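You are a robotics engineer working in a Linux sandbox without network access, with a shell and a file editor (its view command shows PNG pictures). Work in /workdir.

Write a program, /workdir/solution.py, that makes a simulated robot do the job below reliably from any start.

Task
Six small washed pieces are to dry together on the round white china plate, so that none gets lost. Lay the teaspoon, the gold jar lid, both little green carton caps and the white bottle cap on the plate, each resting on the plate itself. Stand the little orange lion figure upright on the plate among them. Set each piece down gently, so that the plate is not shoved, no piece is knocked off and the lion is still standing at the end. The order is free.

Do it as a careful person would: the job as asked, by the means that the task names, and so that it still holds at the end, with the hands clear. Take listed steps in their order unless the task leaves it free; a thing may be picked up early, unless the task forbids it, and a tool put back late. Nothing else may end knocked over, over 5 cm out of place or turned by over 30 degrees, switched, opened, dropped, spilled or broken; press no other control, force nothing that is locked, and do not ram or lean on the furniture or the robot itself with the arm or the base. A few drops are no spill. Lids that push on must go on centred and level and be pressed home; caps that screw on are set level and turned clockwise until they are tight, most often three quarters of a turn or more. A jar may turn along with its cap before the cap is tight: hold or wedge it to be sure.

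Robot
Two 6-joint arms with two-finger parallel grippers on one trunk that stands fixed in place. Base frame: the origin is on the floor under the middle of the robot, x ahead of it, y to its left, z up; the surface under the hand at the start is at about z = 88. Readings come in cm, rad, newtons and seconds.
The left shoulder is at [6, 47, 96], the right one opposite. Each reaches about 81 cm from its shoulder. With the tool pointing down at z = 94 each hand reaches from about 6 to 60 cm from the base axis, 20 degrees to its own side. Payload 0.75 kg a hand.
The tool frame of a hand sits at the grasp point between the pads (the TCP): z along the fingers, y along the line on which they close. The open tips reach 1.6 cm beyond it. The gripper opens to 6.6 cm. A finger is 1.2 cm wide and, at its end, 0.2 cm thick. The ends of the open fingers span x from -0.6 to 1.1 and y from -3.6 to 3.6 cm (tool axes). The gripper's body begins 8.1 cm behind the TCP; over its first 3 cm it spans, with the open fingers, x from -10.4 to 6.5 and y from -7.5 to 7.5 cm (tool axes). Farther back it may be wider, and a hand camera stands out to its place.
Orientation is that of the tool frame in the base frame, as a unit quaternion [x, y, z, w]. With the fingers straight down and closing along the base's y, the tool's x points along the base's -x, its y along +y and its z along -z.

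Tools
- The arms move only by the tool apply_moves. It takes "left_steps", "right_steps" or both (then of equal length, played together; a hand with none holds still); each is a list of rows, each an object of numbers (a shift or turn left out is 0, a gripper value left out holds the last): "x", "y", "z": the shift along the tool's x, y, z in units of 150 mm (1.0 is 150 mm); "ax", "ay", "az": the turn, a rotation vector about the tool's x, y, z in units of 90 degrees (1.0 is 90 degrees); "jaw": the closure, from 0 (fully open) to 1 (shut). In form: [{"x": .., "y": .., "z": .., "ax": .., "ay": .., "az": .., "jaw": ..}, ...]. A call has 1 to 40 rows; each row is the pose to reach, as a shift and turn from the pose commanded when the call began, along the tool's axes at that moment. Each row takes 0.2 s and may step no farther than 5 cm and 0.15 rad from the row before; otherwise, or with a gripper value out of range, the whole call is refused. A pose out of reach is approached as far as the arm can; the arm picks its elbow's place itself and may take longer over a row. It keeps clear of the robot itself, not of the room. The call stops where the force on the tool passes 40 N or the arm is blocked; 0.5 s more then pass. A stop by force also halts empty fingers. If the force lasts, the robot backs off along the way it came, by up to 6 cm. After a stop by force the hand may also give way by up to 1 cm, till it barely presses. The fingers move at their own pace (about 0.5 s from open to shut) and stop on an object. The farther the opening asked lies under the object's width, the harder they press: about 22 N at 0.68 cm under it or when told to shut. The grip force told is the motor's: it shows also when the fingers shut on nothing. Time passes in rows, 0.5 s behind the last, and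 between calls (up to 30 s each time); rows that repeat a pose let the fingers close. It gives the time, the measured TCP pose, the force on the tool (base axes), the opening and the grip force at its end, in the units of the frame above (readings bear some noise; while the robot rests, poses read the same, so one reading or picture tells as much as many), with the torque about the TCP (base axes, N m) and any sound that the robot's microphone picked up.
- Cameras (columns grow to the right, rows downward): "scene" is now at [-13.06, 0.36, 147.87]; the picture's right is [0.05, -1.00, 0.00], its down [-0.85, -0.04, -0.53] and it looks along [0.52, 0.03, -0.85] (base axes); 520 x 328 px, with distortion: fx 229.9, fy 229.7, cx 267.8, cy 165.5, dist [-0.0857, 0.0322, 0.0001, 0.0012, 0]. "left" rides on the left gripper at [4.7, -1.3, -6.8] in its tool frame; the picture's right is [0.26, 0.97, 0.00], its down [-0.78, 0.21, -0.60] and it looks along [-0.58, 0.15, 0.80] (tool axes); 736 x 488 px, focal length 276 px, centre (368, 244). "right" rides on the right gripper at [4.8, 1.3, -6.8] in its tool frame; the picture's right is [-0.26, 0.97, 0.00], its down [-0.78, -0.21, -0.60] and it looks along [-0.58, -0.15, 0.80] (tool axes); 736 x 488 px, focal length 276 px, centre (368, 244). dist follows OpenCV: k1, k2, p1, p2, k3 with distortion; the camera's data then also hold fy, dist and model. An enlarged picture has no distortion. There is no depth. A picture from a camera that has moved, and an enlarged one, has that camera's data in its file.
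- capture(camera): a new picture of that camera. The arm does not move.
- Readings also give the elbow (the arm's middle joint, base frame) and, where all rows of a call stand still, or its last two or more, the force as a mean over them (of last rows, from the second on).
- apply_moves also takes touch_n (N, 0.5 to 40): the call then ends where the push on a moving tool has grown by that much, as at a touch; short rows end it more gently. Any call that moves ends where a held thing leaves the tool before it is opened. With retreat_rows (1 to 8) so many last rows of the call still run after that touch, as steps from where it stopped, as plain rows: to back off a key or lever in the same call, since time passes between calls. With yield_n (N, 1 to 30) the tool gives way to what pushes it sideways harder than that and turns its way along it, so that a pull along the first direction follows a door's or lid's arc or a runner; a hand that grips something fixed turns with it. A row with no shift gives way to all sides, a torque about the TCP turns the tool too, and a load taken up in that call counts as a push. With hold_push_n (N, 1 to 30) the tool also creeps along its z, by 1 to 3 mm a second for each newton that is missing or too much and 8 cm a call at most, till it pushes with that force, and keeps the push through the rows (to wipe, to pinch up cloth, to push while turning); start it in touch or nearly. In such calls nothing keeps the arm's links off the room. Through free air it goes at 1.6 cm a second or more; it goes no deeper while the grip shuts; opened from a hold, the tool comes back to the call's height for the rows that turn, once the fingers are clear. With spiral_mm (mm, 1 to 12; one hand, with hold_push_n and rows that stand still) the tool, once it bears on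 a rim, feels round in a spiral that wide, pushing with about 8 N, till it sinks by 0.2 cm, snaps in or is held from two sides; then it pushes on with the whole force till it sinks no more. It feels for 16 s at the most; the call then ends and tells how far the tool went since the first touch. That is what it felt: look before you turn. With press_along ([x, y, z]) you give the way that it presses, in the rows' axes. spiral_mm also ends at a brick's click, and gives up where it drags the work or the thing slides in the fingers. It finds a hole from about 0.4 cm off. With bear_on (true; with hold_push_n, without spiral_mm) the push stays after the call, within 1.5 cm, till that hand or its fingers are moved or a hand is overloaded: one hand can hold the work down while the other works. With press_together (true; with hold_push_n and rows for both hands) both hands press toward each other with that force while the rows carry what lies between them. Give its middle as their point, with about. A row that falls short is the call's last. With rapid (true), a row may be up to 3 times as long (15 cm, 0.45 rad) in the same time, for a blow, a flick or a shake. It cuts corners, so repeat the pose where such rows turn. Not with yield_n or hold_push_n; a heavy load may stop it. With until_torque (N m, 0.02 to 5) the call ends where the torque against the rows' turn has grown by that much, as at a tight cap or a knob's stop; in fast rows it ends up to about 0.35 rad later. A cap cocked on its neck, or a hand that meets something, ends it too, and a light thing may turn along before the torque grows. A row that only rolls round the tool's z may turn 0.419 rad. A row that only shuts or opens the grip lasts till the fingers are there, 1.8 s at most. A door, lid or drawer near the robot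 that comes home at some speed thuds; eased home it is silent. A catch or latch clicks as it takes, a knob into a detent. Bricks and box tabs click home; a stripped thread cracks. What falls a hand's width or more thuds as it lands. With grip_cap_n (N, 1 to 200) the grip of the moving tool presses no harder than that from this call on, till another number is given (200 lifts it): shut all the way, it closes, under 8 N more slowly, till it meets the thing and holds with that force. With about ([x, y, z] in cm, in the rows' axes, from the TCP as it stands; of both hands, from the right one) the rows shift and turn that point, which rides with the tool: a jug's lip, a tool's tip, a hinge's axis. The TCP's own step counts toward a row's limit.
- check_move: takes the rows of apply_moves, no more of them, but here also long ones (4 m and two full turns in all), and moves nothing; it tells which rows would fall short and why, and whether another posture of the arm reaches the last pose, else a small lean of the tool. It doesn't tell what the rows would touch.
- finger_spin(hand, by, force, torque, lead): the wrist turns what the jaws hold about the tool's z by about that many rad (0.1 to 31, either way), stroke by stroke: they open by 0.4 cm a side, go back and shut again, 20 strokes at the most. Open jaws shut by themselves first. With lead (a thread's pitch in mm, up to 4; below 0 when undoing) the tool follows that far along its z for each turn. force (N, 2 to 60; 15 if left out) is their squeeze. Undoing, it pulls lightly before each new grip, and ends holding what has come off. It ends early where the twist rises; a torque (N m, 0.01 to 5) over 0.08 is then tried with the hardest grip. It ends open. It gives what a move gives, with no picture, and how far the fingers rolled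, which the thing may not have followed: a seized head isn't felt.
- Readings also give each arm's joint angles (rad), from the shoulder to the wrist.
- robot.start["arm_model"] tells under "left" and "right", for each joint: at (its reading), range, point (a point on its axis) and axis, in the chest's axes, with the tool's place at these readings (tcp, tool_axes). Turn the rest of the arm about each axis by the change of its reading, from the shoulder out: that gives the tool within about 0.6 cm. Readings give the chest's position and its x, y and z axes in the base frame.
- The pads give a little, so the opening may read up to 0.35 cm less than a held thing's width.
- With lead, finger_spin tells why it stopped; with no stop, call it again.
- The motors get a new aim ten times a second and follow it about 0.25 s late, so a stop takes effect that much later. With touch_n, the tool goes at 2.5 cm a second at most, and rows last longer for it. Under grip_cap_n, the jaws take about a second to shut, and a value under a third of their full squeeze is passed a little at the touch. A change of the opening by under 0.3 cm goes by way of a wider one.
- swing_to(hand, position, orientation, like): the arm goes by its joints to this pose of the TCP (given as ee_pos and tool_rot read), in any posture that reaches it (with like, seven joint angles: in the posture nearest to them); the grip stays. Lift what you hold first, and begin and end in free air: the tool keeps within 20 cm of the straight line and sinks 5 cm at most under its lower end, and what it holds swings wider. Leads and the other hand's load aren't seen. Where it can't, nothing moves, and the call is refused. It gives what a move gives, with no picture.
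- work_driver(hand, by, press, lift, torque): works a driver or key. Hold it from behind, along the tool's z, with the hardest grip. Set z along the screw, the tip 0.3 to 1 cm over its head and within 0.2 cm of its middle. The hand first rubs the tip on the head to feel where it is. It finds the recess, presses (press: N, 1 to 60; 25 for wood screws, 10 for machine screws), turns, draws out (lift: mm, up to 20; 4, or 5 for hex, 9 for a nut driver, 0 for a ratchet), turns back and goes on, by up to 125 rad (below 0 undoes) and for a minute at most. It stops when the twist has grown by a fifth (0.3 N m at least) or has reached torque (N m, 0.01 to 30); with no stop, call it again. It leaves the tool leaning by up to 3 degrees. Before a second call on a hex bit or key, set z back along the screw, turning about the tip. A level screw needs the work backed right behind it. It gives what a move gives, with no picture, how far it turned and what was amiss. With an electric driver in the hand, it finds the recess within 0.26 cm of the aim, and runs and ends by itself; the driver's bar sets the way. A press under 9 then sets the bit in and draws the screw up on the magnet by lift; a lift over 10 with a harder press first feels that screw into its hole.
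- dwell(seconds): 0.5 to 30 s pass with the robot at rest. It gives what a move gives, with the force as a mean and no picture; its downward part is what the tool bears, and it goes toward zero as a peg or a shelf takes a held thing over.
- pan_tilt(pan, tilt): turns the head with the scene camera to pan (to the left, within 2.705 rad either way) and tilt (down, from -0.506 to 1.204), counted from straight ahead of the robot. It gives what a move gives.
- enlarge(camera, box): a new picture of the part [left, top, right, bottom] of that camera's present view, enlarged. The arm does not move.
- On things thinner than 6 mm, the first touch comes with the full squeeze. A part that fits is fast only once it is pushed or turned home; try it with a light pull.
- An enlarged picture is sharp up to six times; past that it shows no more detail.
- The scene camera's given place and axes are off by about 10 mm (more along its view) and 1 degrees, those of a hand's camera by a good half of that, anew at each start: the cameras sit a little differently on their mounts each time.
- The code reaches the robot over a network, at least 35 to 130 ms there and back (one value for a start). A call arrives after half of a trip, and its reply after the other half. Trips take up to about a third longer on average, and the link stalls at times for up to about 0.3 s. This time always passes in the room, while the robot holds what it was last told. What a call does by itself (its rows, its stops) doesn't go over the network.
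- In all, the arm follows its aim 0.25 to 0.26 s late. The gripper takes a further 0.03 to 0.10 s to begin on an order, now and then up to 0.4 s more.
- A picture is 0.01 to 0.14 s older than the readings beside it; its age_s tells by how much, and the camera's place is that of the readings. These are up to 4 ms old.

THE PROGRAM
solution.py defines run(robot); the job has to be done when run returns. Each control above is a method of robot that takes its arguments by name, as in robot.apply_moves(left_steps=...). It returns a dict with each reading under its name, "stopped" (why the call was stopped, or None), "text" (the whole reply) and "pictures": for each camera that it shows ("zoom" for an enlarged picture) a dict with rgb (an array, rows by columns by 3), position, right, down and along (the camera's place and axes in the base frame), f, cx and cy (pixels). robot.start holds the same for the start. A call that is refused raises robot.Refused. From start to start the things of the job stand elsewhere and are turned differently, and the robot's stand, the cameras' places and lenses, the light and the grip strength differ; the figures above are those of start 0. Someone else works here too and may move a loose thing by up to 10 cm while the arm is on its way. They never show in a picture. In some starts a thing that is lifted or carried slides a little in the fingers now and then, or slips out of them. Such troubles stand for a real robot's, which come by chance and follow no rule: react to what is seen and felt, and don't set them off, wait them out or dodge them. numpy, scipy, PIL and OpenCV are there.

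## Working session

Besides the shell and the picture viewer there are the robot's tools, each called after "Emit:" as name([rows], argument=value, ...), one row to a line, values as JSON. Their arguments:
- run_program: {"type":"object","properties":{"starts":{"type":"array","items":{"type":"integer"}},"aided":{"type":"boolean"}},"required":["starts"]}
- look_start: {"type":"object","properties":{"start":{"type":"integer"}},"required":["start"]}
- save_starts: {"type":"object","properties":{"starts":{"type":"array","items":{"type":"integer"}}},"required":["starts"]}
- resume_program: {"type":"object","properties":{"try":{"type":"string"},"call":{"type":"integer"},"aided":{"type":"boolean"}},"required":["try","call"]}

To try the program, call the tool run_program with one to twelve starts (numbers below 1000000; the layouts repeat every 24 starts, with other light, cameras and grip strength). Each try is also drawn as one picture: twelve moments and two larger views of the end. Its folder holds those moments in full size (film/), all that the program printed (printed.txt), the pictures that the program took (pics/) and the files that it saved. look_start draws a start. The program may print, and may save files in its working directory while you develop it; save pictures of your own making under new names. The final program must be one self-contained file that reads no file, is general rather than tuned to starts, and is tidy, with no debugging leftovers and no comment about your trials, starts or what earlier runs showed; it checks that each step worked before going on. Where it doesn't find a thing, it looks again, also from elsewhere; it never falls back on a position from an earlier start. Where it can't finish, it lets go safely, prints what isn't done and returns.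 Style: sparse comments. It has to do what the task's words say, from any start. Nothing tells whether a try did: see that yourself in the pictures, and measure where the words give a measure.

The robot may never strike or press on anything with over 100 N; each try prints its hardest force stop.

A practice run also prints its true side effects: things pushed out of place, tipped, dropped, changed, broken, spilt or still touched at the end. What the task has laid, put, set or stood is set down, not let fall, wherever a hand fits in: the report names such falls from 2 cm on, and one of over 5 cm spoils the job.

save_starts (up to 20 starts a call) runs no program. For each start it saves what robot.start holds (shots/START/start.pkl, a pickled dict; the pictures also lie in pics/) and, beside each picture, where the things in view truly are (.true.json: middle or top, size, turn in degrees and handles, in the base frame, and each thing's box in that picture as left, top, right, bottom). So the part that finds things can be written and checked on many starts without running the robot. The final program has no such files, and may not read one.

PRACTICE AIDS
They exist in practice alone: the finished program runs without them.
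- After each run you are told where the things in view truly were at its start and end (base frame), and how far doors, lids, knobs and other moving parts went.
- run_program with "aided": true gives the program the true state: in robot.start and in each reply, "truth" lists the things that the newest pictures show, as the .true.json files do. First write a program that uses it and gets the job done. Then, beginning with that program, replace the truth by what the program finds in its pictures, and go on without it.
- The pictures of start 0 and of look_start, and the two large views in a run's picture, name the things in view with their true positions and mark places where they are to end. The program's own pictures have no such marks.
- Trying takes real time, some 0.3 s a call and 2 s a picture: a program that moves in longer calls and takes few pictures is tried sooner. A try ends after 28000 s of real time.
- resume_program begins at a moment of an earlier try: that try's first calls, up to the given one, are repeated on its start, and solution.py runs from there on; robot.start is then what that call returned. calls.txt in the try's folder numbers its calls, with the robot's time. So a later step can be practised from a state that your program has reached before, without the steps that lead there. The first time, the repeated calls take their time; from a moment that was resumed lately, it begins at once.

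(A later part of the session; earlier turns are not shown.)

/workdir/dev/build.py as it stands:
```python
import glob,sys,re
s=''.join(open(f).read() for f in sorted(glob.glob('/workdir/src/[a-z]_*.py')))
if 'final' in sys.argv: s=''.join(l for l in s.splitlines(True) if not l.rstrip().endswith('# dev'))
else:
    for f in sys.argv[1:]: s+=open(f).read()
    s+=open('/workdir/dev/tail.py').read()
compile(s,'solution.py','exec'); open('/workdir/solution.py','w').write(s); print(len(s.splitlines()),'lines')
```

```bash
cd /workdir/src; cat h_plan.py
```

```text
LEANS = (0.0, 0.15, 0.3, 0.4, 0.5, 0.58, 0.65, 0.72)
STEEP_LEANS = (-0.75, -0.6, -0.45, 0.0, 0.3, 0.5, 0.72, 0.88)
TWISTS = np.arange(-1.8, 1.81, 0.3)
TRAVEL = COUNTER + 7.0
BLOCKED = 100.0
PALM = np.vstack([box((-3.3, 3.3), (-7.5, 7.5), (-10, -7.5), (3, 9, 2)),
                  box((4.4, 6.6), (-2.6, 2.6), (-9.2, -6.6), (3, 5, 2)),
                  box((-10.5, -4), (-2.3, 2.3), (-13.5, -9.7), (4, 3, 2)),
                  box((-3.2, 3.2), (-3.2, 3.2), (-24, -12), (2, 2, 4))])


@lru_cache(maxsize=64)
def hand_points(gap):
    """Points on the outside of the gripper, in the tool frame."""
    fingers = [box((-0.45 - 0.3 * back, 0.7 + 0.3 * back), (gap / 2, gap / 2 + 0.25 + 0.42 * back),
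                   (1.6 - back,) * 2, (3, 2, 1)) for back in (0, 0.6, 1.2, 2, 3, 4, 5, 6, 7.5)]
    return np.vstack(fingers + [f * [1, -1, 1] for f in fingers] + [PALM])


def columns(things):
    """Things as upright cylinders: x, y, radius and top."""
    rows = [np.c_[t.discs(), np.full(len(t.kind.discs), t.top())] for t in things]
    return np.vstack(rows + [np.zeros((1, 4))])


def clearance(points, poses, obstacles):
    X = np.vstack([pose[:3] + points @ tool(*pose[3:]).T for pose in poses])
    beside = np.hypot(X[:, :1] - obstacles[:, 0], X[:, 1:2] - obstacles[:, 1]) - obstacles[:, 2]
    over = X[:, 2:] - obstacles[:, 3]
    tall = obstacles[:, 3] > TRAVEL
    return (np.maximum(beside, over) - 0.7 * tall).min()


def tip_height(pose):
    return pose[2] - 1.6 * np.cos(pose[4]) - max(0.7 * np.sin(pose[4]), -0.45 * np.sin(pose[4]))


def raised(pose, rise):
    return pose + [0, 0, rise, 0, 0]


def at_height(pose, tips):
    return raised(pose, tips - tip_height(pose))


def around(arm, thing):
    return arm.radial(thing.pos) + TWISTS


def in_hand(thing, p, R):
    return Thing(thing.kind, R.T @ (thing.pos - p), R.T @ thing.R)


def in_room(held, p, R):
    return Thing(held.kind, p + R @ held.pos, R @ held.R)


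class Site:
    """The surroundings of a place where a piece is taken up or set down."""

    def __init__(self, piece, others):
        self.plate = next((t for t in others if t.kind is PLATE and over_plate(piece, t)), None)
        self.obstacles = columns(t for t in others if t is not self.plate)

    def lift(self, pose, gap):
        """How far a pose has to be raised for the hand to clear what is under it."""
        X = pose[:3] + hand_points(gap) @ tool(*pose[3:]).T
        return max(0.0, (surface(X, self.plate) + 0.25 - X[:, 2]).max())

    def room(self, arm, pose, gap):
        return clearance(hand_points(gap), [pose, arm.drawn_in(raised(pose, 3.5), STRETCH)], self.obstacles)

    def effort(self, arm, pose, gap):
        """How awkward a pose is; over BLOCKED where the hand would touch something or can't reach."""
        room = self.room(arm, pose, gap)
        excess = max(0.0, 0.1 - room) + max(0.0, arm.overreach(raised(pose, 1.0))[0]) / 3
        return (0.3 * wrap(pose[3] - arm.radial(pose)) ** 2 + 2 * max(0.0, 1.2 - room) ** 2 + abs(pose[4])
                + BLOCKED * (1 + excess) * (excess > 0))

    def grasp_pose(self, piece, heading, lean, gap):
        p = piece.grip() - tool(heading, lean) @ [0.15, 0, 1.6 - piece.kind.depth]
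        pose = np.r_[p, heading, lean]
        return raised(pose, self.lift(pose, gap))

    def release_gap(self, arm, pose, width):
        gaps = (min(OPEN, width + slack) for slack in (2.0, 1.5, 1.0))
        return next((gap for gap in gaps if self.room(arm, pose, gap) > 0.3 and self.lift(pose, gap) < 0.15),
                    min(OPEN, width + 0.8))


@dataclass
class Plan:
    """An arm takes a piece from a pose, with the fingers `gap` apart, to its goal."""
    cost: float
    arm: Arm
    piece: Thing
    pose: np.ndarray
    gap: float
    goal: Thing = None


def easiest(arm, options):
    """The cheapest of the pairs of cost and pose that the arm's joints allow."""
    return next(((cost, pose) for cost, pose in sorted(options, key=lambda option: option[0])
                 if arm.can_take(arm.drawn_in(pose))), (np.inf, None))


def grasps(arm, piece, others):
    """The easiest clear grasp of a piece for each lean, and from each end if it is long."""
    site, way, plans = Site(piece, others), piece.way(), []
    sides = [around(arm, piece)] if way is None else [[way], [way + np.pi]]
    for lean, headings in itertools.product(STEEP_LEANS if piece.fallen() else LEANS, sides):
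        for slack in (2.0, 1.0):
            gap = min(OPEN, piece.kind.width + slack)
            poses = [site.grasp_pose(piece, heading, lean, gap) for heading in headings]
            options = [(site.effort(arm, pose, gap), pose) for pose in poses if tip_height(pose) < piece.grip()[2] - 0.2]
            cost, pose = easiest(arm, [option for option in options if option[0] < BLOCKED])
            if pose is not None:
                plans.append(Plan(cost + 2 - slack, arm, piece, pose, gap))
                break
    return plans


def placing(arm, held, goal, others):
    """The cost and the pose of the easiest way to have a held piece just touch down at its goal."""
    site, up = Site(goal, others), held.R @ goal.R[2]
    level = np.arctan2(-up[0], -up[2])
    lean = float(np.clip(level, STEEP_LEANS[0], STEEP_LEANS[-1]))
    if goal.kind is LION and abs(level - lean) > 0.25:
        return np.inf, None
    headings, costs = around(arm, goal), np.zeros(len(TWISTS))
    if goal.way() is not None:
        headings = goal.way() - in_room(held, 0, tool(0, lean)).way() + np.array([0, -0.1, 0.1])
        costs = [0, 0.2, 0.2]
    gap, options = min(OPEN, goal.kind.width + 1.0), []
    for heading, cost in zip(headings, costs):
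        R = tool(heading, lean)
        piece = in_room(held, 0, R)
        piece = touching(replace(piece, pos=piece.pos + goal.middle() - piece.middle()), site.plate)
        pose = np.r_[piece.pos - R @ held.pos, heading, lean]
        lift = site.lift(pose, gap)
        pose = raised(pose, lift)
        options.append((cost + 3 * lift + 8 * abs(level - lean) + site.effort(arm, pose, gap), pose))
    return easiest(arm, options)


def plan_transfer(takes, goal, others):
    """The best of some grasps for taking their piece to a goal, or None."""
    if any(gap_between(goal, t) < 0.4 for t in others if t.kind is not PLATE):
        return None
    plans = []
    for take in takes:
        if take.arm.distance(goal.pos) < 71:
            held = in_hand(take.piece, take.pose[:3], tool(*take.pose[3:]))
            plans.append(replace(take, goal=goal, cost=take.cost + placing(take.arm, held, goal, others)[0]))
    return min((plan for plan in plans if plan.cost < BLOCKED), key=lambda plan: plan.cost, default=None)


def route(arm, start, end, points, obstacles):
    """The cost and the poses of the shortest clear way, straight or by one corner."""
    aside = np.r_[flat(bearing(end - start) + np.pi / 2), 0, 0]
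    ways = [[end]] + [[arm.drawn_in(arm.between(start, end, share) + offset * aside), end]
                      for offset in (4, -4, 8, -8, 13, -13) for share in (0.5, 0.15, 0.85)]
    chosen = np.inf, [end]
    for poses in ways:
        legs = list(zip([start] + poses, poses))
        length = sum(np.linalg.norm(b[:3] - a[:3]) for a, b in legs)
        if length > chosen[0] or any(arm.distance(corner) < 18 for corner in poses[:-1]):
            continue
        room = clearance(points, [arm.between(a, b, t) for a, b in legs
                                  for t in np.linspace(0, 1, 3 + int(apart(a, b) / 1.5))], obstacles)
        cost = length + 40 * max(0.0, 1.2 - room) + 10 * BLOCKED * (room < 0)
        if cost < chosen[0]:
            chosen = cost, poses
    return chosen


def arrange(plate, laid, waiting, arms):
    """Goals for the first waiting piece that leave room for the others, the best first. The pieces
    are to lie apart and near the middle, the lion on the flat, each within easy reach of its arm."""
    fixed = np.vstack([t.discs() for t in laid] + [np.zeros((0, 3))]) - np.r_[plate.pos[:2], 0]
    owner = np.repeat(np.arange(len(waiting)), [len(t.kind.discs) for t in waiting])
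    along, radius = np.vstack([t.kind.discs for t in waiting]).T
    group = np.r_[owner, np.full(len(fixed), -1)]
    i, j = np.nonzero(np.triu(group[:, None] != group))
    radii = np.r_[radius, fixed[:, 2]]
    shoulders = np.array([arm.chain.shoulder[:2] for arm in arms]) - plate.pos[:2]
    lion, spoon = (np.array([t.kind is kind for t in waiting]) for kind in (LION, SPOON))
    facing = np.array([arm.radial(plate.pos) + np.pi * (np.cos(t.yaw() - arm.radial(t.pos)) < 0)
                       for t, arm in zip(waiting, arms)])

    def strain(x):
        xy, yaw = x[:-1].reshape(-1, 2), x[-1]
        centres = xy[owner] + along[:, None] * flat(yaw)[:2]
        every = np.vstack([centres, fixed[:, :2]])
        gaps = np.linalg.norm(every[i] - every[j], axis=1) - radii[i] - radii[j]
        outer = np.linalg.norm(centres, axis=1) + radius
        reach = np.linalg.norm(xy - shoulders, axis=1)
        far = np.clip((reach - 55) / 8, 0.3, 1.5)
        return np.maximum(0, np.r_[1.5 * (1.5 - gaps), 4 * (0.9 - gaps), 0.3 * (outer - 6.3) / (1 + spoon[owner]),
                                   4 * (outer - 8.8), 2 * lion * (np.linalg.norm(xy, axis=1) - 4.0),
                                   0.06 * (reach - 55), 0.7 * (reach - 64.5),
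                                   1.2 * spoon * far * np.abs(wrap(yaw - facing))])

    rng = np.random.default_rng(0)
    starts = [np.r_[rng.uniform(-5, 5, 2 * len(waiting)), facing[spoon].sum() + rng.normal(0, 0.5)] for _ in range(24)]
    goals = []
    for fit in sorted((least_squares(strain, x, max_nfev=25, ftol=1e-3) for x in starts), key=lambda fit: fit.cost):
        goal = Thing(waiting[0].kind, plate.pos + np.r_[fit.x[:2], 0], rot(fit.x[-1] * UP))
        if within_plate(goal, plate) and all(apart(goal.pos, t.pos) > 1.0 for t in goals):
            goals.append(touching(goal, plate))
    return goals


class Planner:
    """Chooses which piece goes where next, and by which arm."""

    def __init__(self, scene, arms):
        self.scene, self.arms, self.failures = scene, arms, Counter()

    def likely_arm(self, piece):
        slack = 1.5 if piece.kind in (SPOON, LION) else 4.5
        to_plate = [arm.distance(self.scene.plate.pos) for arm in self.arms]
        efforts = [max(arm.distance(piece.pos), far - slack) for arm, far in zip(self.arms, to_plate)]
        return self.arms[int(np.argmin(efforts if min(efforts) < 67 else to_plate))]

    def goals(self, piece, arm, others):
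        rest = [t for t in others if t.kind in PIECES]
        laid = [t for t in rest if over_plate(t, self.scene.plate)]
        waiting = [t for t in rest if t not in laid]
        return arrange(self.scene.plate, laid, [piece] + waiting, [arm] + [self.likely_arm(t) for t in waiting])

    def direct(self, piece, others):
        """A move onto the plate."""
        for arm in sorted(self.arms, key=lambda arm: arm is not self.likely_arm(piece)):
            takes = grasps(arm, piece, others)
            for goal in self.goals(piece, arm, others)[:6] if takes else []:
                plan = plan_transfer(takes, goal, others)
                if plan and apart(goal.pos, piece.pos) > 0.5:
                    return plan
        return None

    def spots(self, piece, attitudes, cost):
        """Bare places on the counter for a piece, the cheapest first."""
        spots = [Thing(piece.kind, np.array([x, y, COUNTER + piece.middle()[2] - piece.pos[2]]) - R[:, 2] * piece.kind.height / 2, R)
                 for x in range(28, 56, 3) for y in range(-24, 31, 3) for R in attitudes]
        return (touching(spot, None) for spot in sorted(spots, key=cost) if self.scene.bare(spot))

    def by_way_of(self, piece, others, attitudes, cost, going_on):
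        """A move to a spot on the counter from which there is a way to go on."""
        for arm in sorted(self.arms, key=lambda arm: arm.distance(piece.pos)):
            takes = grasps(arm, piece, others)
            spots = self.spots(piece, attitudes, lambda spot: cost(arm, spot) + 0.1 * apart(spot.pos, piece.pos))
            plans = (plan_transfer(takes, spot, others) for spot in itertools.islice(spots, 30 if takes else 0))
            for plan in itertools.islice(filter(None, plans), 4):
                if going_on(plan.goal, others):
                    return plan
        return None

    def relay(self, piece, others):
        """A move to where the arm that is nearer to the plate can take the piece over."""
        second = min(self.arms, key=lambda arm: arm.distance(self.scene.plate.pos))
        yaws = np.arange(8) * np.pi / 4 if piece.kind is SPOON else [0.0]
        return self.by_way_of(
            piece, others, [rot(yaw * UP) for yaw in yaws],
            lambda arm, spot: max(arm.distance(spot.pos), second.distance(spot.pos), 54)
            + 4 * (piece.kind is SPOON) * abs(np.sin(spot.yaw() - second.radial(spot.pos))), self.direct)

    def stand_up(self, lion, others):
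        """A move that stands the fallen lion on the counter."""
        return self.by_way_of(lion, others, [np.eye(3)], lambda arm, spot: abs(arm.distance(spot.pos) - 40),
                              lambda spot, others: True)

    def turn_round(self, lion, others):
        """A move that lays the fallen lion so that it can be stood up."""
        attitudes = [rot(turn * UP) @ lion.R for turn in np.arange(12) * np.pi / 6]
        return self.by_way_of(
            lion, others, attitudes,
            lambda arm, spot: abs(arm.distance(spot.pos) - 38) + 10 * abs(np.sin(spot.way() - arm.radial(spot.pos))),
            self.stand_up)

    def next_plan(self):
        scene = self.scene
        waiting = [t for t in scene.pieces if not scene.done(t)]
        astray = [t for t in waiting if gap_between(t, scene.plate) < 0][::-1]
        waiting = sorted(astray, key=lambda t: t.kind not in scene.dropped) + [t for t in waiting if t not in astray]
        for piece in sorted(waiting, key=lambda t: self.failures[t.kind] // 3):
            for way in (self.stand_up, self.turn_round) if piece.fallen() else (self.direct, self.relay):
                plan = way(piece, scene.things(but=piece))
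                if plan:
                    return plan
        return self.make_room(waiting)

    def make_room(self, waiting):
        """A move of a piece that is in the way of a waiting one."""
        laid = [t for t in self.scene.pieces if t not in waiting and t.kind is not LION]
        for piece, blocker in itertools.product(waiting, laid[::-1]):
            others = [t for t in self.scene.things(but=piece) if t is not blocker]
            if not piece.fallen() and self.direct(piece, others):
                plan = self.direct(blocker, self.scene.things(but=blocker))
                if plan:
                    return plan
        return None
```

```bash
cd /workdir/src; cat i_job.py; cd ../dev; python build.py; cat lib.py x_topple.py
```

```text
SWEEP = [np.array([x, y, COUNTER]) for x, y in ((36, 5), (36, 30), (56, 30), (60, 5), (56, -20), (36, -22))]
LEAST_SCORE = {SPOON: 0.4, WHITE: 0.5}


class Job:
    def __init__(self, robot):
        self.robot = robot
        self.scene = Scene(robot)
        self.arms = [Arm(robot, side) for side in ("left", "right")]
        self.planner = Planner(self.scene, self.arms)

    def travel(self, arm, pose, gap=OPEN):
        for other in self.arms:
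            if other is not arm:
                self.park(other)
        cost, poses = route(arm, arm.pose, pose, hand_points(gap), columns(self.scene.things()))
        if cost > 10 * BLOCKED:
            raise Trouble(f"there is no clear way for the {arm.side} arm")
        arm.jaw = 1 - gap / OPEN
        arm.glide(*poses)

    def park(self, arm):
        if not np.allclose(arm.pose, arm.home):
            if tip_height(arm.pose) < TRAVEL - 0.5:
                clear = arm.drawn_in(raised(arm.pose, min(3.0, TRAVEL - tip_height(arm.pose))), STRETCH)
                arm.glide(clear, arm.drawn_in(at_height(clear, TRAVEL)), pace=1.2)
            poses = route(arm, arm.pose, arm.home, hand_points(OPEN), columns(self.scene.tall))[1]
            arm.jaw = 0.0
            arm.glide(*poses)
        if arm.lost_track:
            arm.go_home()

    def hover(self, arm, place, twist, lean, z, back):
        """Point the hand camera at a place, from well clear of the tall things."""
        heading = arm.radial(place) + twist
        pose = arm.drawn_in(np.r_[(place - back * flat(heading))[:2], z, heading, lean], REACH - 2)
        while clearance(hand_points(OPEN), [pose], columns(self.scene.tall)) < 3.5:
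            pose[0] -= 1
        self.travel(arm, pose)

    def peer(self, place, twist=0.0):
        arm = min(self.arms, key=lambda arm: arm.distance(place))
        self.hover(arm, place, twist, 0.15, COUNTER + 11, 7)
        return arm.look()

    def calibration_views(self, arm):
        plate = self.scene.plate.pos
        near = min(self.scene.landmarks(), key=lambda t: abs(arm.distance(t.pos) - 42)).pos
        middle, views = (near + plate) / 2, []
        for place, twist, lean, z, back in ((near, 0, 0, 19, 2), (middle, 0.9, 0, 16, 3), (middle, -0.9, 0, 16, 3),
                                            (middle, -1.1, 0.5, 14, 9), (plate, 0, 0.55, 11, 6),
                                            (middle, 1.1, 0.5, 14, 9), (near, 0, 0, 11, 0)):
            self.hover(arm, place, twist * arm.sign, lean, COUNTER + z, back)
            views.append((arm.q, arm.picture()))
        self.park(arm)
        arm.eye.learn_mount(views)
        return [arm.eye.shot(picture, q, OPEN) for q, picture in views]

    def calibrate(self, pan, tilt):
        """Calibrate the cameras and the arms on things that keep still. Tells whether that worked."""
        scene = self.scene
        for eye in [scene.eye] + [arm.eye for arm in self.arms]:
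            eye.x[:] = 0
        scene.aim(pan, tilt)
        scene.look()
        before = scene.landmarks()
        if scene.plate not in before or len(before) < 3:
            return False
        shots = [shot for arm in self.arms for shot in self.calibration_views(arm)]
        scene.look()
        still = [t for t in before if any(u.kind is t.kind and apart(u.pos, t.pos) < 0.4 for u in scene.landmarks())]
        if len(still) < 3 or still[-1].kind is not PLATE:
            return False
        misfit = calibrate(shots + scene.tiles, still)
        dev('calibrated', list(misfit.values()), len(still))  # dev
        scene.view.update()
        scene.overview.update()
        scene.recognise()
        return max(misfit.values()) < 0.6

    def search(self):
        """Look with the hands for what the head camera misses: first where it was, then everywhere."""
        scene, visited, shots = self.scene, [], []
        while not scene.complete() and len(visited) < 12:
            places = [t.middle() for t in scene.unseen + scene.pieces if t.score <= SURE]
            places += ([scene.plate.pos] if scene.plate else []) + SWEEP
            place = next((p for p in places if all(apart(p, v) > 4 for v in visited)), None)
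            if place is None:
                break
            visited.append(place)
            shots.append(self.peer(place))
            scene.recognise(shots)

    def inspect(self, piece):
        """Find out from two sides how a piece has come to lie."""
        shots = [self.peer(piece.middle(), twist) for twist in (-0.7, 0.7)]
        if piece.kind is LION:
            seen = lion_pose(piece, shots, self.scene.plate)
        else:
            seen = piece_pose(piece, shots)
        dev('inspect', piece, seen)  # dev
        if seen.score > LEAST_SCORE.get(piece.kind, 0.6):
            piece.pos, piece.R, piece.score = seen.pos, seen.R, max(seen.score, piece.score)

    def survey(self):
        scene = self.scene
        before = scene.pieces + scene.unseen
        scene.look()
        self.search()
        for piece in scene.pieces:
            known = any(t.kind is piece.kind and apart(t.pos, piece.pos) < (1.5 if t.kind is SPOON else 0.8)
                        and t.fallen() == piece.fallen() for t in before)
            if piece.kind is LION and (not known or piece.score < 0.7) or not known and any(
                    gap_between(piece, t) < 0.5 for t in scene.things(but=piece) if t.kind is not PLATE):
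                self.inspect(piece)

    def sight(self, arm, piece, spans):
        """The piece as the hand camera sees it."""
        seen = follow(piece, [arm.look()], spans, 0.05 if piece.kind is SPOON else 0.15)
        dev('sight', piece, seen)  # dev
        if seen.score < LEAST_SCORE.get(piece.kind, 0.6) or apart(seen.pos, piece.pos) > 1.5:
            raise Trouble(f"the {piece.kind.name} is not where it was")
        return seen

    def pick(self, plan):
        arm, piece, kind = plan.arm, plan.piece, plan.piece.kind
        site = Site(piece, self.scene.things(but=piece))

        def aim():
            turned = 0.0 if piece.way() is None else wrap(piece.way() - plan.piece.way())
            return site.grasp_pose(piece, plan.pose[3] + turned, plan.pose[4], plan.gap)

        self.travel(arm, arm.drawn_in(at_height(aim(), TRAVEL + 0.5)), plan.gap)
        piece = self.sight(arm, piece, (0.9, 0.5, 0.25, 0.1))
        margin = min(0.25, (plan.gap - kind.width) / 6)
        for _ in range(3):
            arm.settle(arm.drawn_in(at_height(aim(), piece.top() + 0.7), STRETCH), margin, 0.35)
            piece = self.sight(arm, piece, (0.4, 0.2, 0.1))
            if abs((aim()[:3] - arm.where()[0]) @ tool(aim()[3])[:, 1]) < 1.5 * margin:
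                break
        arm.glide(raised(aim(), 0.35), pace=0.8)
        left = arm.sink(aim()[2], 0.4)
        dev('grasp', aim()[:3] - arm.where()[0], aim())  # dev
        if left > 0.45:
            raise Trouble(f"the fingers don't get round the {kind.name}")
        arm.set_gap(0, grip_cap_n=25)
        dev('gap', arm.gap)  # dev
        if not arm.grips(kind):
            arm.set_gap(plan.gap)
            raise Trouble(f"the fingers missed the {kind.name}")
        arm.held = in_hand(piece, *arm.where())
        arm.held.pos[1] -= arm.held.grip()[1]
        self.scene.pieces.remove(plan.piece)

    def check_grip(self, arm):
        if not arm.grips(arm.held.kind):
            raise Trouble(f"the {arm.held.kind.name} has left the fingers")

    def see_load(self, arm):
        """Measure how the piece lies in the fingers, and give the picture."""
        shot = arm.look()
        load = in_room(arm.held, *shot.hand)
        seen = load_pose(load, shot, tool(arm.pose[3]))
        dev('load', load, seen)  # dev
        if seen.score > 0.6:
            arm.held = in_hand(seen, *shot.hand)
        return shot

    def placing_pose(self, arm, goal):
        cost, pose = placing(arm, arm.held, goal, self.scene.things())
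        if cost > 1.4 * BLOCKED:
            raise Trouble(f"the {goal.kind.name} can't be set down there")
        return arm.drawn_in(pose, STRETCH - 0.5)

    def carry(self, arm, pose):
        """Take the held piece to above a pose, as low as the things on the way allow."""
        points, ways = np.vstack([hand_points(round(arm.gap, 1)), arm.held.body()]), []
        for height in (1.5, 3.3, 3.9, 4.4):
            ends = []
            for end in (arm.pose, pose):
                lowest = in_room(arm.held, end[:3], tool(*end[3:])).body()[:, 2].min()
                ends.append(arm.drawn_in(raised(end, max(COUNTER + height - lowest, 0.5 * (end is pose))), STRETCH - 0.5))
            cost, poses = route(arm, *ends, points, columns(self.scene.things()))
            ways.append((cost + 3 * height, [ends[0]] + poses))
        poses = min(ways, key=lambda way: way[0])[1]
        arm.glide(poses[0], pace=1.0)
        self.check_grip(arm)
        arm.glide(*poses[1:], pace=2.0)
        self.check_grip(arm)

    def bring(self, arm, goal):
        """Carry the held piece to above its goal, which may change if the plate has been moved."""
        scene = self.scene
        for _ in range(3):
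            self.carry(arm, self.placing_pose(arm, goal))
            shot = self.see_load(arm)
            on_plate = over_plate(goal, scene.plate)
            shift = scene.follow_plate([shot, scene.zoom_on(scene.plate.pos, 21)])
            dev('plate', scene.plate, shift)  # dev
            if not on_plate:
                if gap_between(goal, scene.plate) < 1.0:
                    break
                return goal
            if np.linalg.norm(shift) < 1.5:
                return replace(goal, pos=goal.pos + shift)
            goals = self.planner.goals(in_room(arm.held, *arm.where()), arm, scene.things())
            goal = next((g for g in goals if placing(arm, arm.held, g, scene.things())[0] < BLOCKED), None)
            if goal is None:
                break
        raise Trouble("the plate has been moved")

    def put(self, arm, goal):
        goal = self.bring(arm, goal)
        arm.settle(arm.drawn_in(raised(self.placing_pose(arm, goal), 1.3), STRETCH), 0.2, 0.4, 2)
        self.see_load(arm)
        pose = self.placing_pose(arm, goal)
        if np.abs(wrap(pose[3:] - arm.pose[3:])).max() > 0.05 or apart(pose, arm.pose) > 0.6:
            arm.settle(arm.drawn_in(raised(pose, 1.3), STRETCH), 0.2, 0.4, 2)
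        arm.glide(raised(pose, 0.55), pace=0.6)
        left = arm.sink(pose[2] + (-0.1 if goal.kind is LION else 0.1), 0.2)
        dev('put', left, pose[:3] - arm.where()[0], in_room(arm.held, *arm.where()), self.scene.plate)  # dev
        self.check_grip(arm)
        if left > 0.8:
            raise Trouble(f"something is under the {goal.kind.name}")
        self.let_go(arm)
        self.scene.dropped.discard(goal.kind)

    def let_go(self, arm):
        piece = in_room(arm.held, *arm.where())
        gap = Site(piece, self.scene.things()).release_gap(arm, arm.pose, max(arm.gap, piece.kind.width))
        arm.relax()
        arm.set_gap(gap)
        arm.held = None
        level = piece if piece.fallen() else replace(piece, R=rot(piece.yaw() * UP))
        self.scene.pieces.append(resting(level, self.scene.plate))

    def put_aside(self, arm):
        """Set the held piece down on the nearest bare spot of the counter."""
        self.see_load(arm)
        piece = in_room(arm.held, *arm.where())
        attitude = piece.R if piece.fallen() else rot(piece.yaw() * UP)
        spots = self.planner.spots(piece, [attitude], lambda s: apart(s.pos, piece.pos) + max(arm.distance(s.pos), 52))
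        for spot in itertools.islice(spots, 30):
            if placing(arm, arm.held, spot, self.scene.things())[0] < BLOCKED:
                return self.put(arm, spot)
        raise Trouble(f"there is no free spot for the {piece.kind.name}")

    def lower(self, arm):
        """Set the held piece down where it is."""
        piece = in_room(arm.held, *arm.where())
        arm.sink(arm.where()[0][2] + touching(piece, self.scene.plate).pos[2] - piece.pos[2], 0.3)
        self.let_go(arm)

    def free_hand(self, arm):
        """Get rid of a held piece as safely as can be."""
        for way in (self.put_aside, self.lower, self.let_go):
            if arm.held is None:
                return
            self.scene.dropped.add(arm.held.kind)
            try:
                arm.set_gap(0)
                if arm.grips(arm.held.kind):
                    way(arm)
                else:
                    self.scene.unseen.append(touching(in_room(arm.held, *arm.where()), self.scene.plate))
                    arm.held = None
            except (Trouble, self.robot.Refused) as trouble:
                print(trouble)
        arm.held = None

    def attempt(self, step, *arguments):
        """Run a step; after it, whatever happened, the hands are empty and out of the way."""
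        result = None
        try:
            result = step(*arguments)
        except (Trouble, self.robot.Refused) as trouble:
            print(trouble)
            dev('trouble', trouble)  # dev
        for arm in self.arms:
            self.free_hand(arm)
            for _ in range(3):
                try:
                    self.park(arm)
                    break
                except (Trouble, self.robot.Refused) as trouble:
                    print(trouble)
        return result

    def transfer(self, plan):
        dev('plan', plan)  # dev
        self.pick(plan)
        self.put(plan.arm, plan.goal)
        return True

    def work(self):
        for arm in self.arms:
            arm.go_home()
        if not any(self.attempt(self.calibrate, *aim) for aim in ((0, 0.8), (0, 0.85), (0.15, 0.75), (-0.15, 0.9))):
            print("the plate and the caps were not seen well enough to calibrate the arms")
            return
        if not self.scene.complete():
            self.attempt(self.survey)
        idle = 0
        for _ in range(26):
            plan = self.planner.next_plan() if self.scene.plate else None
            idle = 0 if plan else idle + 1
            if idle > 2 or not self.scene.undone():
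                break
            if plan and not self.attempt(self.transfer, plan):
                self.planner.failures[plan.piece.kind] += 1
            self.attempt(self.survey)


def run(robot):
    job = Job(robot)
    job.work()
    undone = job.scene.undone()
    print("Not done: " + ", ".join(undone) if undone else "All six pieces are on the plate, and the lion stands.")
1685 lines
import glob,pickle,json,sys,time
for _f in sorted(glob.glob('/workdir/src/[a-z]_*.py')): exec(compile(open(_f).read(),_f,'exec'))
from an import load,montage
np.set_printoptions(precision=2,suppress=True,linewidth=200)
def show(shot,pts=(),col=(255,0,0),im=None):
    im=np.clip(shot.rgb*200,0,255).astype(np.uint8) if im is None else im
    for u in pts:
        if abs(u).max()<3000: cv2.circle(im,(int(round(u[0])),int(round(u[1]))),0,col,-1)
    return im
def kind_of(t):
    n=t['name']
    return {'side plate':'plate','washing-up liquid cap':'white','teaspoon':'spoon','lion straw topper':'lion','kitchen roll':'roll','spray bottle':'bottle'}.get(n) or (('gold' if t['size'][0]>5 else 'green') if n=='lid' else None)
exec(open('/workdir/dev/tail.py').read().split('class _Rec')[0])
cv2.setNumThreads(1)
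def rec(run):
    st,L=pickle.load(open(glob.glob(f'/workdir/runs/{run}/log.pkl')[0],'rb'))
    return st,L
def pic_of(d):
    k,v=list(d['pictures'].items())[0]; return dict(v,rgb=cv2.imdecode(v['rgb'],1))
class End(BaseException): pass
class Fake:
    Refused=RuntimeError
    def __init__(s,run,stop=None):
        s.start,s.L=rec(run); s.i=0; s.stop=stop or len(s.L)
    def __getattr__(s,name):
        def call(**kw):
            if s.i>=s.stop: raise End
            n,k,d=s.L[s.i]; s.i+=1; _LOG.append(0)
            if n!=name: print('diverged at',s.i,n,name); raise End
            return dict(d,pictures={k:dict(v,rgb=cv2.imdecode(v['rgb'],1)) for k,v in d['pictures'].items()})
        return call
def replay(run,stop=None):
    _LOG.clear(); _OUT.clear(); j=Job(Fake(run,stop))
    try: j.work()
    except End: pass
    return j
def lags(run):
    st,L=rec(run); out=[]; ch={h:Chain(st['arm_model'][h],np.array(st['chest position'])) for h in('left','right')}; cmd={}; last={}
    for i,(n,kw,d) in enumerate(L):
        if n=='swing_to':
            h=kw['hand']; cmd[h]=np.array(kw['position']),Rotation.from_quat(kw['orientation']).as_matrix(); last[h]=np.array(d[h+'_joint angles'])[JOINTS]
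        if n=='apply_moves':
            h='left' if 'left_steps' in kw else 'right'; rows=kw[h+'_steps']; r=rows[-1]; p,R=cmd[h]; q=np.array(d[h+'_joint angles'])[JOINTS]
            o0=ch[h].inverse(p,R,last[h]); cmd[h]=p+R@np.array([r['x'],r['y'],r['z']])*15,R@rot(np.array([r['ax'],r['ay'],r['az']])*np.pi/2)
            o=ch[h].inverse(*cmd[h],q); out.append((i+1,h,len(rows),q-last[h],o-o0,q-o,apart(ch[h].forward(q)[3][4],ch[h].shoulder),d)); last[h]=q
    return out
fmt=_fmt; OUT=_OUT
def sets(pat='*',every=1):
    for f in sorted(glob.glob(f'/workdir/dev/set_{pat}.pkl')):
        x,out=pickle.load(open(f,'rb')); eye=HeadEye(); eye.x=x
        for k,pics,T in (out[:1]+out[2:])[::every]:
            yield f[17:-4],k,[Shot(dict(p,rgb=cv2.imdecode(p['rgb'],1)),eye) for p in pics],T
def crop(shot,X,half=3.2,size=240,pts=None):
    c=shot.project(X); h=half*shot.f/shot.depth(X); k=size/(2*h)
    M=np.array([[k,0,size/2-k*c[0]],[0,k,size/2-k*c[1]]]); im=cv2.warpAffine(np.clip(shot.rgb*200,0,255).astype(np.uint8),M,(size,size),flags=cv2.INTER_CUBIC)
    if pts is not None and len(pts):
        for u in shot.project(pts)@M[:,:2].T+M[:,2]:
            if abs(u).max()<3000: cv2.circle(im,(int(u[0]),int(u[1])),1,(0,0,255),-1)
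    return im
def shots_of(j,L,a,b=None):
    out=[]
    for i,(n,k,d) in list(enumerate(L))[:b]:
        if 'left_joint angles' in d:
            for arm in j.arms: arm.read(d)
        if i>=a and d['pictures']:
            if n=='enlarge': out.append((i+1,Shot(pic_of(d),j.head)))
            elif k['camera']!='scene':
                arm=j.arms[k['camera']=='right']; out.append((i+1,arm.eye.shot(pic_of(d),arm.q,arm.gap)))
    return out
def true(L,i,kind):
    for n,k,d in L[:i][::-1]:
        t=[t for t in d.get('truth') or [] if kind_of(t)==kind]
        if t: return t[0]
class Rig:
    def __init__(s,run):
        st,s.L=rec(run); c=pickle.load(open(f'/workdir/dev/cal_{run}.pkl','rb')); s.head=HeadEye(); s.head.x=c[0]
        r=type('R',(),dict(start=st)); s.arms=[Arm(r,h) for h in('left','right')]
        for a,v in zip(s.arms,c[1:]): a.eye.x,a.eye.offset,a.eye.bias,a.eye.frame=v
def views(run):
    j=Rig(run); off,out=pickle.load(open(f'/workdir/dev/idx_{run}.pkl','rb')); S=dict(shots_of(j,j.L,8))
    for i,P,T in out: yield i,S[i],Thing(PLATE,np.r_[P['plate']['centre'][:2]+off,88]),P['spoon'],T,off


def _topple(self):
    for arm in self.arms:
        arm.go_home()
    self.aim_head(0.0, 0.8)
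    self.survey()
    self.calibrate()
    lion = [t for t in self.pieces if t.kind is LION][0]
    arm = self.arms[0]
    k = int(abs(lion.pos[0]) * 10) % 2
    heading = arm.radial(lion.pos)
    plan = Plan(0, arm, lion, lion, heading, 0.1 if k else 0.6, 5.4)
    self.pick(plan)
    arm.glide(raised(arm.pose, 1.5) + [0, 0, 0, 0, 0.6 if k else -0.6], pace=1.0)
    arm.set_gap(6.6); arm.held = None
    self.park(arm)
    self.survey()
    for tw in (0, 1.0):
        self.travel(arm, arm.drawn_in(np.r_[lion.pos[:2], 99, heading + tw, 0.3]), hand_points(OPEN), self.tall)
        arm.look()
    self.park(arm)
Job.run = _topple
```

Emit:
run_program(starts=[9,11,2,10,3,8], aided=true)

```text
start 9: the program ran to its end; ended at 330 s after 190 calls; force stops 0; side effects: none; picture: runs/012_start9/film.png
truly, at the start (base frame, cm): teaspoon middle [38.7, -20.8, 88.7], turned 158.0 degrees; side plate middle [40.7, 5.2, 89.0], turned 99.0 degrees; lid middle [50.0, -12.0, 88.7], turned -90.0 degrees; lid middle [39.0, 26.0, 88.5], turned -90.0 degrees; lid middle [40.0, -10.0, 88.5], turned -90.0 degrees; washing-up liquid cap middle [30.0, 22.0, 88.9], turned -90.0 degrees; lion straw topper middle [37.3, 34.7, 90.0], turned -29.0 degrees; kitchen roll middle [65.0, 36.0, 99.5], turned -90.0 degrees; top linen unit drawer middle [42.1, 14.1, 77.2], slid to 0.0 (shut 0.0, open 38.5); spray bottle trigger middle [65.0, -8.3, 110.5], turned to -0.0 degrees (shut 0.0, open 20.0); spray bottle middle [65.0, -12.0, 101.5], turned -90.0 degrees
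truly, at the end (base frame, cm): teaspoon middle [38.7, 6.4, 89.4], turned -137.0 degrees; side plate middle [40.7, 5.2, 89.0], turned 99.0 degrees; lid middle [39.6, -0.2, 89.7], turned -56.0 degrees; lid middle [38.8, 10.8, 89.4], turned -123.0 degrees; lid middle [45.2, 1.2, 89.4], turned -121.0 degrees; washing-up liquid cap middle [35.0, 8.1, 89.9], turned -30.0 degrees; lion straw topper middle [43.1, 5.9, 90.6], turned 46.0 degrees; kitchen roll middle [65.0, 36.0, 99.5], turned -90.0 degrees; pure water lever middle [64.0, -42.8, 93.0], turned to 0.0 degrees (shut 0.0, open 80.0)
truly, parts that move: top linen unit drawer slides from 0 (shut) to 385 (open) mm: 0 at the start, 0 to 0 on the way, 0 at the end; spray bottle trigger turns from 0 (shut) to 20 (open) degrees: -0 at the start, -0 to -0 on the way, -0 at the end; filtered water lever turns from 0 (shut) to 80 (open) degrees: 0 at the start, 0 to 0 on the way, 0 at the end; tap spout turns from -35 (shut) to 75 (open) degrees: 0 at the start, 0 to 0 on the way, 0 at the end; pure water lever turns from 0 (shut) to 80 (open) degrees: 0 at the start, 0 to 0 on the way, 0 at the end; second linen unit drawer slides from 0 (shut) to 385 (open) mm: 0 at the start, 0 to 0 on the way, 0 at the end
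All six pieces are on the plate, and the lion stands.
calls 190 cpu 24

start 11: the program ran to its end; ended at 436 s after 254 calls; force stops 0; side effects: none; picture: runs/012_start11/film.png
truly, at the start (base frame, cm): teaspoon middle [36.8, -22.8, 88.7], turned -36.0 degrees; side plate middle [54.6, 10.0, 89.0], turned -66.0 degrees; lid middle [50.0, -12.0, 88.7], turned -90.0 degrees; lid middle [39.0, 26.0, 88.5], turned -90.0 degrees; lid middle [40.0, -10.0, 88.5], turned -90.0 degrees; washing-up liquid cap middle [30.0, 22.0, 88.9], turned -90.0 degrees; lion straw topper middle [45.4, 37.6, 90.0], turned 134.0 degrees; spray bottle trigger middle [65.0, -8.3, 110.5], turned to -0.0 degrees (shut 0.0, open 20.0); spray bottle middle [65.0, -12.0, 101.5], turned -90.0 degrees; top linen unit drawer middle [42.1, 14.1, 77.2], slid to 0.0 (shut 0.0, open 38.5); kitchen roll middle [65.0, 36.0, 99.5], turned -90.0 degrees; heater power button middle [45.4, -21.3, 144.0], slid to -0.0 (shut 0.0, open 0.4)
truly, at the end (base frame, cm): teaspoon middle [57.9, 13.1, 89.6], turned -30.0 degrees; side plate middle [54.6, 10.0, 89.0], turned -66.0 degrees; lid middle [51.1, 5.7, 89.8], turned -78.0 degrees; lid middle [48.5, 10.5, 89.4], turned -149.0 degrees; lid middle [50.7, 14.1, 89.2], turned -49.0 degrees; washing-up liquid cap middle [54.0, 11.1, 89.5], turned -115.0 degrees; lion straw topper middle [57.3, 7.3, 90.6], turned 109.0 degrees; kitchen roll middle [65.0, 36.0, 99.5], turned -90.0 degrees; pure water lever middle [64.0, -42.8, 93.0], turned to 0.0 degrees (shut 0.0, open 80.0)
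truly, parts that move: spray bottle trigger turns from 0 (shut) to 20 (open) degrees: -0 at the start, -0 to -0 on the way, -0 at the end; top linen unit drawer slides from 0 (shut) to 385 (open) mm: 0 at the start, 0 to 0 on the way, 0 at the end; heater power button slides from 0 (shut) to 4 (open) mm: -0 at the start, -0 to -0 on the way, -0 at the end; heater temperature dial turns from -45 (shut) to 45 (open) degrees: 0 at the start, 0 to 0 on the way, 0 at the end; filtered water lever turns from 0 (shut) to 80 (open) degrees: 0 at the start, 0 to 0 on the way, 0 at the end; tap spout turns from -35 (shut) to 75 (open) degrees: 0 at the start, 0 to 0 on the way, 0 at the end; pure water lever turns from 0 (shut) to 80 (open) degrees: 0 at the start, 0 to 0 on the way, 0 at the end; second linen unit drawer slides from 0 (shut) to 385 (open) mm: 0 at the start, 0 to 0 on the way, 0 at the end
the white bottle cap is not where it was
the teaspoon is not where it was
the teaspoon is not where it was
All six pieces are on the plate, and the lion stands.
calls 254 cpu 24

start 2: the program ran to its end; ended at 321 s after 185 calls; force stops 0; side effects: none; picture: runs/012_start2/film.png
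truly, at the start (base frame, cm): teaspoon middle [41.8, -28.7, 88.7], turned 9.0 degrees; side plate middle [44.6, -6.1, 89.0], turned 96.0 degrees; lid middle [55.0, -22.0, 88.7], turned -90.0 degrees; lid middle [44.0, 16.0, 88.5], turned -90.0 degrees; lid middle [45.0, -20.0, 88.5], turned -90.0 degrees; washing-up liquid cap middle [35.0, 12.0, 88.9], turned -90.0 degrees; lion straw topper middle [57.2, 13.8, 90.0], turned -25.0 degrees; spray bottle trigger middle [70.0, -18.3, 110.5], turned to -0.0 degrees (shut 0.0, open 20.0); spray bottle middle [70.0, -22.0, 101.5], turned -90.0 degrees; top linen unit drawer middle [47.1, 4.1, 77.2], slid to 0.0 (shut 0.0, open 38.5)
truly, at the end (base frame, cm): teaspoon middle [45.6, -5.2, 89.4], turned 45.0 degrees; side plate middle [44.6, -6.1, 89.0], turned 96.0 degrees; lid middle [49.9, -7.7, 89.7], turned -110.0 degrees; lid middle [38.4, -2.4, 89.6], turned -75.0 degrees; lid middle [44.8, -10.6, 89.2], turned -115.0 degrees; washing-up liquid cap middle [38.4, -6.8, 89.8], turned -99.0 degrees; lion straw topper middle [43.0, -2.0, 90.6], turned -45.0 degrees
truly, parts that move: spray bottle trigger turns from 0 (shut) to 20 (open) degrees: -0 at the start, -0 to -0 on the way, -0 at the end; top linen unit drawer slides from 0 (shut) to 385 (open) mm: 0 at the start, 0 to 0 on the way, 0 at the end; second linen unit drawer slides from 0 (shut) to 385 (open) mm: 0 at the start, 0 to 0 on the way, 0 at the end; pure water lever turns from 0 (shut) to 80 (open) degrees: 0 at the start, 0 to 0 on the way, 0 at the end; filtered water lever turns from 0 (shut) to 80 (open) degrees: 0 at the start, 0 to 0 on the way, 0 at the end
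All six pieces are on the plate, and the lion stands.
calls 185 cpu 29

start 10: the program ran to its end; ended at 423 s after 238 calls; force stops 0; side effects: none; picture: runs/012_start10/film.png
truly, at the start (base frame, cm): teaspoon middle [35.6, -16.5, 88.7], turned -73.0 degrees; side plate middle [54.7, 2.2, 89.0], turned 95.0 degrees; lid middle [55.0, -17.0, 88.7], turned -90.0 degrees; lid middle [44.0, 21.0, 88.5], turned -90.0 degrees; lid middle [45.0, -15.0, 88.5], turned -90.0 degrees; washing-up liquid cap middle [35.0, 17.0, 88.9], turned -90.0 degrees; lion straw topper middle [51.5, 22.5, 90.0], turned 99.0 degrees; top linen unit drawer middle [47.1, 9.1, 77.2], slid to 0.0 (shut 0.0, open 38.5); spray bottle trigger middle [70.0, -13.3, 110.5], turned to -0.0 degrees (shut 0.0, open 20.0); spray bottle middle [70.0, -17.0, 101.5], turned -90.0 degrees
truly, at the end (base frame, cm): teaspoon middle [56.9, 5.5, 89.6], turned -32.0 degrees; side plate middle [54.7, 2.2, 89.0], turned 96.0 degrees; lid middle [54.8, -3.3, 89.7], turned -62.0 degrees; lid middle [48.8, 1.9, 89.2], turned -84.0 degrees; lid middle [48.3, 4.9, 89.5], turned -63.0 degrees; washing-up liquid cap middle [49.0, -1.8, 90.0], turned -92.0 degrees; lion straw topper middle [53.2, 2.5, 90.6], turned 114.0 degrees
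truly, parts that move: top linen unit drawer slides from 0 (shut) to 385 (open) mm: 0 at the start, 0 to 0 on the way, 0 at the end; spray bottle trigger turns from 0 (shut) to 20 (open) degrees: -0 at the start, -0 to -0 on the way, -0 at the end; heater temperature dial turns from -45 (shut) to 45 (open) degrees: 0 at the start, 0 to 0 on the way, 0 at the end; second linen unit drawer slides from 0 (shut) to 385 (open) mm: 0 at the start, 0 to 0 on the way, 0 at the end; pure water lever turns from 0 (shut) to 80 (open) degrees: 0 at the start, 0 to 0 on the way, 0 at the end; filtered water lever turns from 0 (shut) to 80 (open) degrees: 0 at the start, 0 to 0 on the way, 0 at the end; third linen unit drawer slides from 0 (shut) to 385 (open) mm: 0 at the start, 0 to 0 on the way, 0 at the end
the white bottle cap can't be set down there
All six pieces are on the plate, and the lion stands.
calls 238 cpu 24

start 3: the program ran to its end; ended at 331 s after 193 calls; force stops 0; side effects: none; picture: runs/012_start3/film.png
truly, at the start (base frame, cm): teaspoon middle [30.9, -18.0, 88.7], turned 110.0 degrees; side plate middle [48.6, 8.6, 89.0], turned 67.0 degrees; lid middle [50.0, -12.0, 88.7], turned -90.0 degrees; lid middle [39.0, 26.0, 88.5], turned -90.0 degrees; lid middle [40.0, -10.0, 88.5], turned -90.0 degrees; washing-up liquid cap middle [30.0, 22.0, 88.9], turned -90.0 degrees; lion straw topper middle [51.2, 40.5, 90.0], turned 82.0 degrees; kitchen roll middle [65.0, 36.0, 99.5], turned -90.0 degrees; top linen unit drawer middle [42.1, 14.1, 77.2], slid to 0.0 (shut 0.0, open 38.5); spray bottle trigger middle [65.0, -8.3, 110.5], turned to -0.0 degrees (shut 0.0, open 20.0); spray bottle middle [65.0, -12.0, 101.5],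 turned -90.0 degrees
truly, at the end (base frame, cm): teaspoon middle [50.9, 12.2, 89.7], turned 150.0 degrees; side plate middle [48.6, 8.6, 89.0], turned 67.0 degrees; lid middle [46.8, 3.5, 89.7], turned -78.0 degrees; lid middle [48.2, 9.7, 89.2], turned -168.0 degrees; lid middle [42.1, 6.5, 89.5], turned -114.0 degrees; washing-up liquid cap middle [44.2, 11.0, 89.5], turned -174.0 degrees; lion straw topper middle [52.2, 6.7, 90.6], turned 101.0 degrees; heater temperature dial middle [44.8, -36.5, 143.0], turned to 0.0 degrees (shut -45.0, open 45.0); kitchen roll middle [65.0, 36.0, 99.5], turned -90.0 degrees; pure water lever middle [64.0, -42.7, 93.0], turned to 0.0 degrees (shut 0.0, open 80.0)
truly, parts that move: top linen unit drawer slides from 0 (shut) to 385 (open) mm: 0 at the start, 0 to 0 on the way, 0 at the end; spray bottle trigger turns from 0 (shut) to 20 (open) degrees: -0 at the start, -0 to -0 on the way, -0 at the end; filtered water lever turns from 0 (shut) to 80 (open) degrees: 0 at the start, 0 to 0 on the way, 0 at the end; heater temperature dial turns from -45 (shut) to 45 (open) degrees: 0 at the start, 0 to 0 on the way, 0 at the end; pure water lever turns from 0 (shut) to 80 (open) degrees: 0 at the start, 0 to 0 on the way, 0 at the end; second linen unit drawer slides from 0 (shut) to 385 (open) mm: 0 at the start, 0 to 0 on the way, 0 at the end
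All six pieces are on the plate, and the lion stands.
calls 193 cpu 19

start 8: the program ran to its end; ended at 1401 s after 327 calls; force stops 0; side effects: none; picture: runs/012_start8/film.png
truly, at the start (base frame, cm): teaspoon middle [35.9, -29.2, 88.7], turned 116.0 degrees; side plate middle [47.3, 5.4, 89.0], turned 67.0 degrees; lid middle [50.0, -17.0, 88.7], turned -90.0 degrees; lid middle [39.0, 21.0, 88.5], turned -90.0 degrees; lid middle [40.0, -15.0, 88.5], turned -90.0 degrees; washing-up liquid cap middle [30.0, 17.0, 88.9], turned -90.0 degrees; lion straw topper middle [48.8, 29.9, 90.0], turned -122.0 degrees; top linen unit drawer middle [42.1, 9.1, 77.2], slid to 0.0 (shut 0.0, open 38.5); kitchen roll middle [65.0, 31.0, 99.5], turned -90.0 degrees; spray bottle trigger middle [65.0, -13.3, 110.5], turned to -0.0 degrees (shut 0.0, open 20.0); spray bottle middle [65.0, -17.0, 101.5], turned -90.0 degrees
truly, at the end (base frame, cm): teaspoon middle [37.9, 3.7, 89.9], turned 157.0 degrees; side plate middle [47.3, 5.4, 89.0], turned 67.0 degrees; lid middle [45.1, 4.2, 89.3], turned -71.0 degrees; lid middle [52.6, 6.9, 89.2], turned -60.0 degrees; lid middle [49.2, 0.1, 89.2], turned -50.0 degrees; washing-up liquid cap middle [52.7, 2.5, 89.8], turned -66.0 degrees; lion straw topper middle [48.8, 8.6, 90.6], turned -97.0 degrees; kitchen roll middle [65.0, 31.0, 99.5], turned -90.0 degrees; pure water lever middle [64.0, -47.8, 93.0], turned to 0.0 degrees (shut 0.0, open 80.0)
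truly, parts that move: top linen unit drawer slides from 0 (shut) to 385 (open) mm: 0 at the start, 0 to 0 on the way, 0 at the end; spray bottle trigger turns from 0 (shut) to 20 (open) degrees: -0 at the start, -0 to -0 on the way, -0 at the end; pure water lever turns from 0 (shut) to 80 (open) degrees: 0 at the start, 0 to 0 on the way, 0 at the end; second linen unit drawer slides from 0 (shut) to 385 (open) mm: 0 at the start, 0 to 0 on the way, 0 at the end; filtered water lever turns from 0 (shut) to 80 (open) degrees: 0 at the start, 0 to 0 on the way, 0 at the end
the left arm was stopped: stopped in row 13 (left hand): the held thing left the tool; the commanded pose is now the measured one
Not done: teaspoon
calls 327 cpu 809
```

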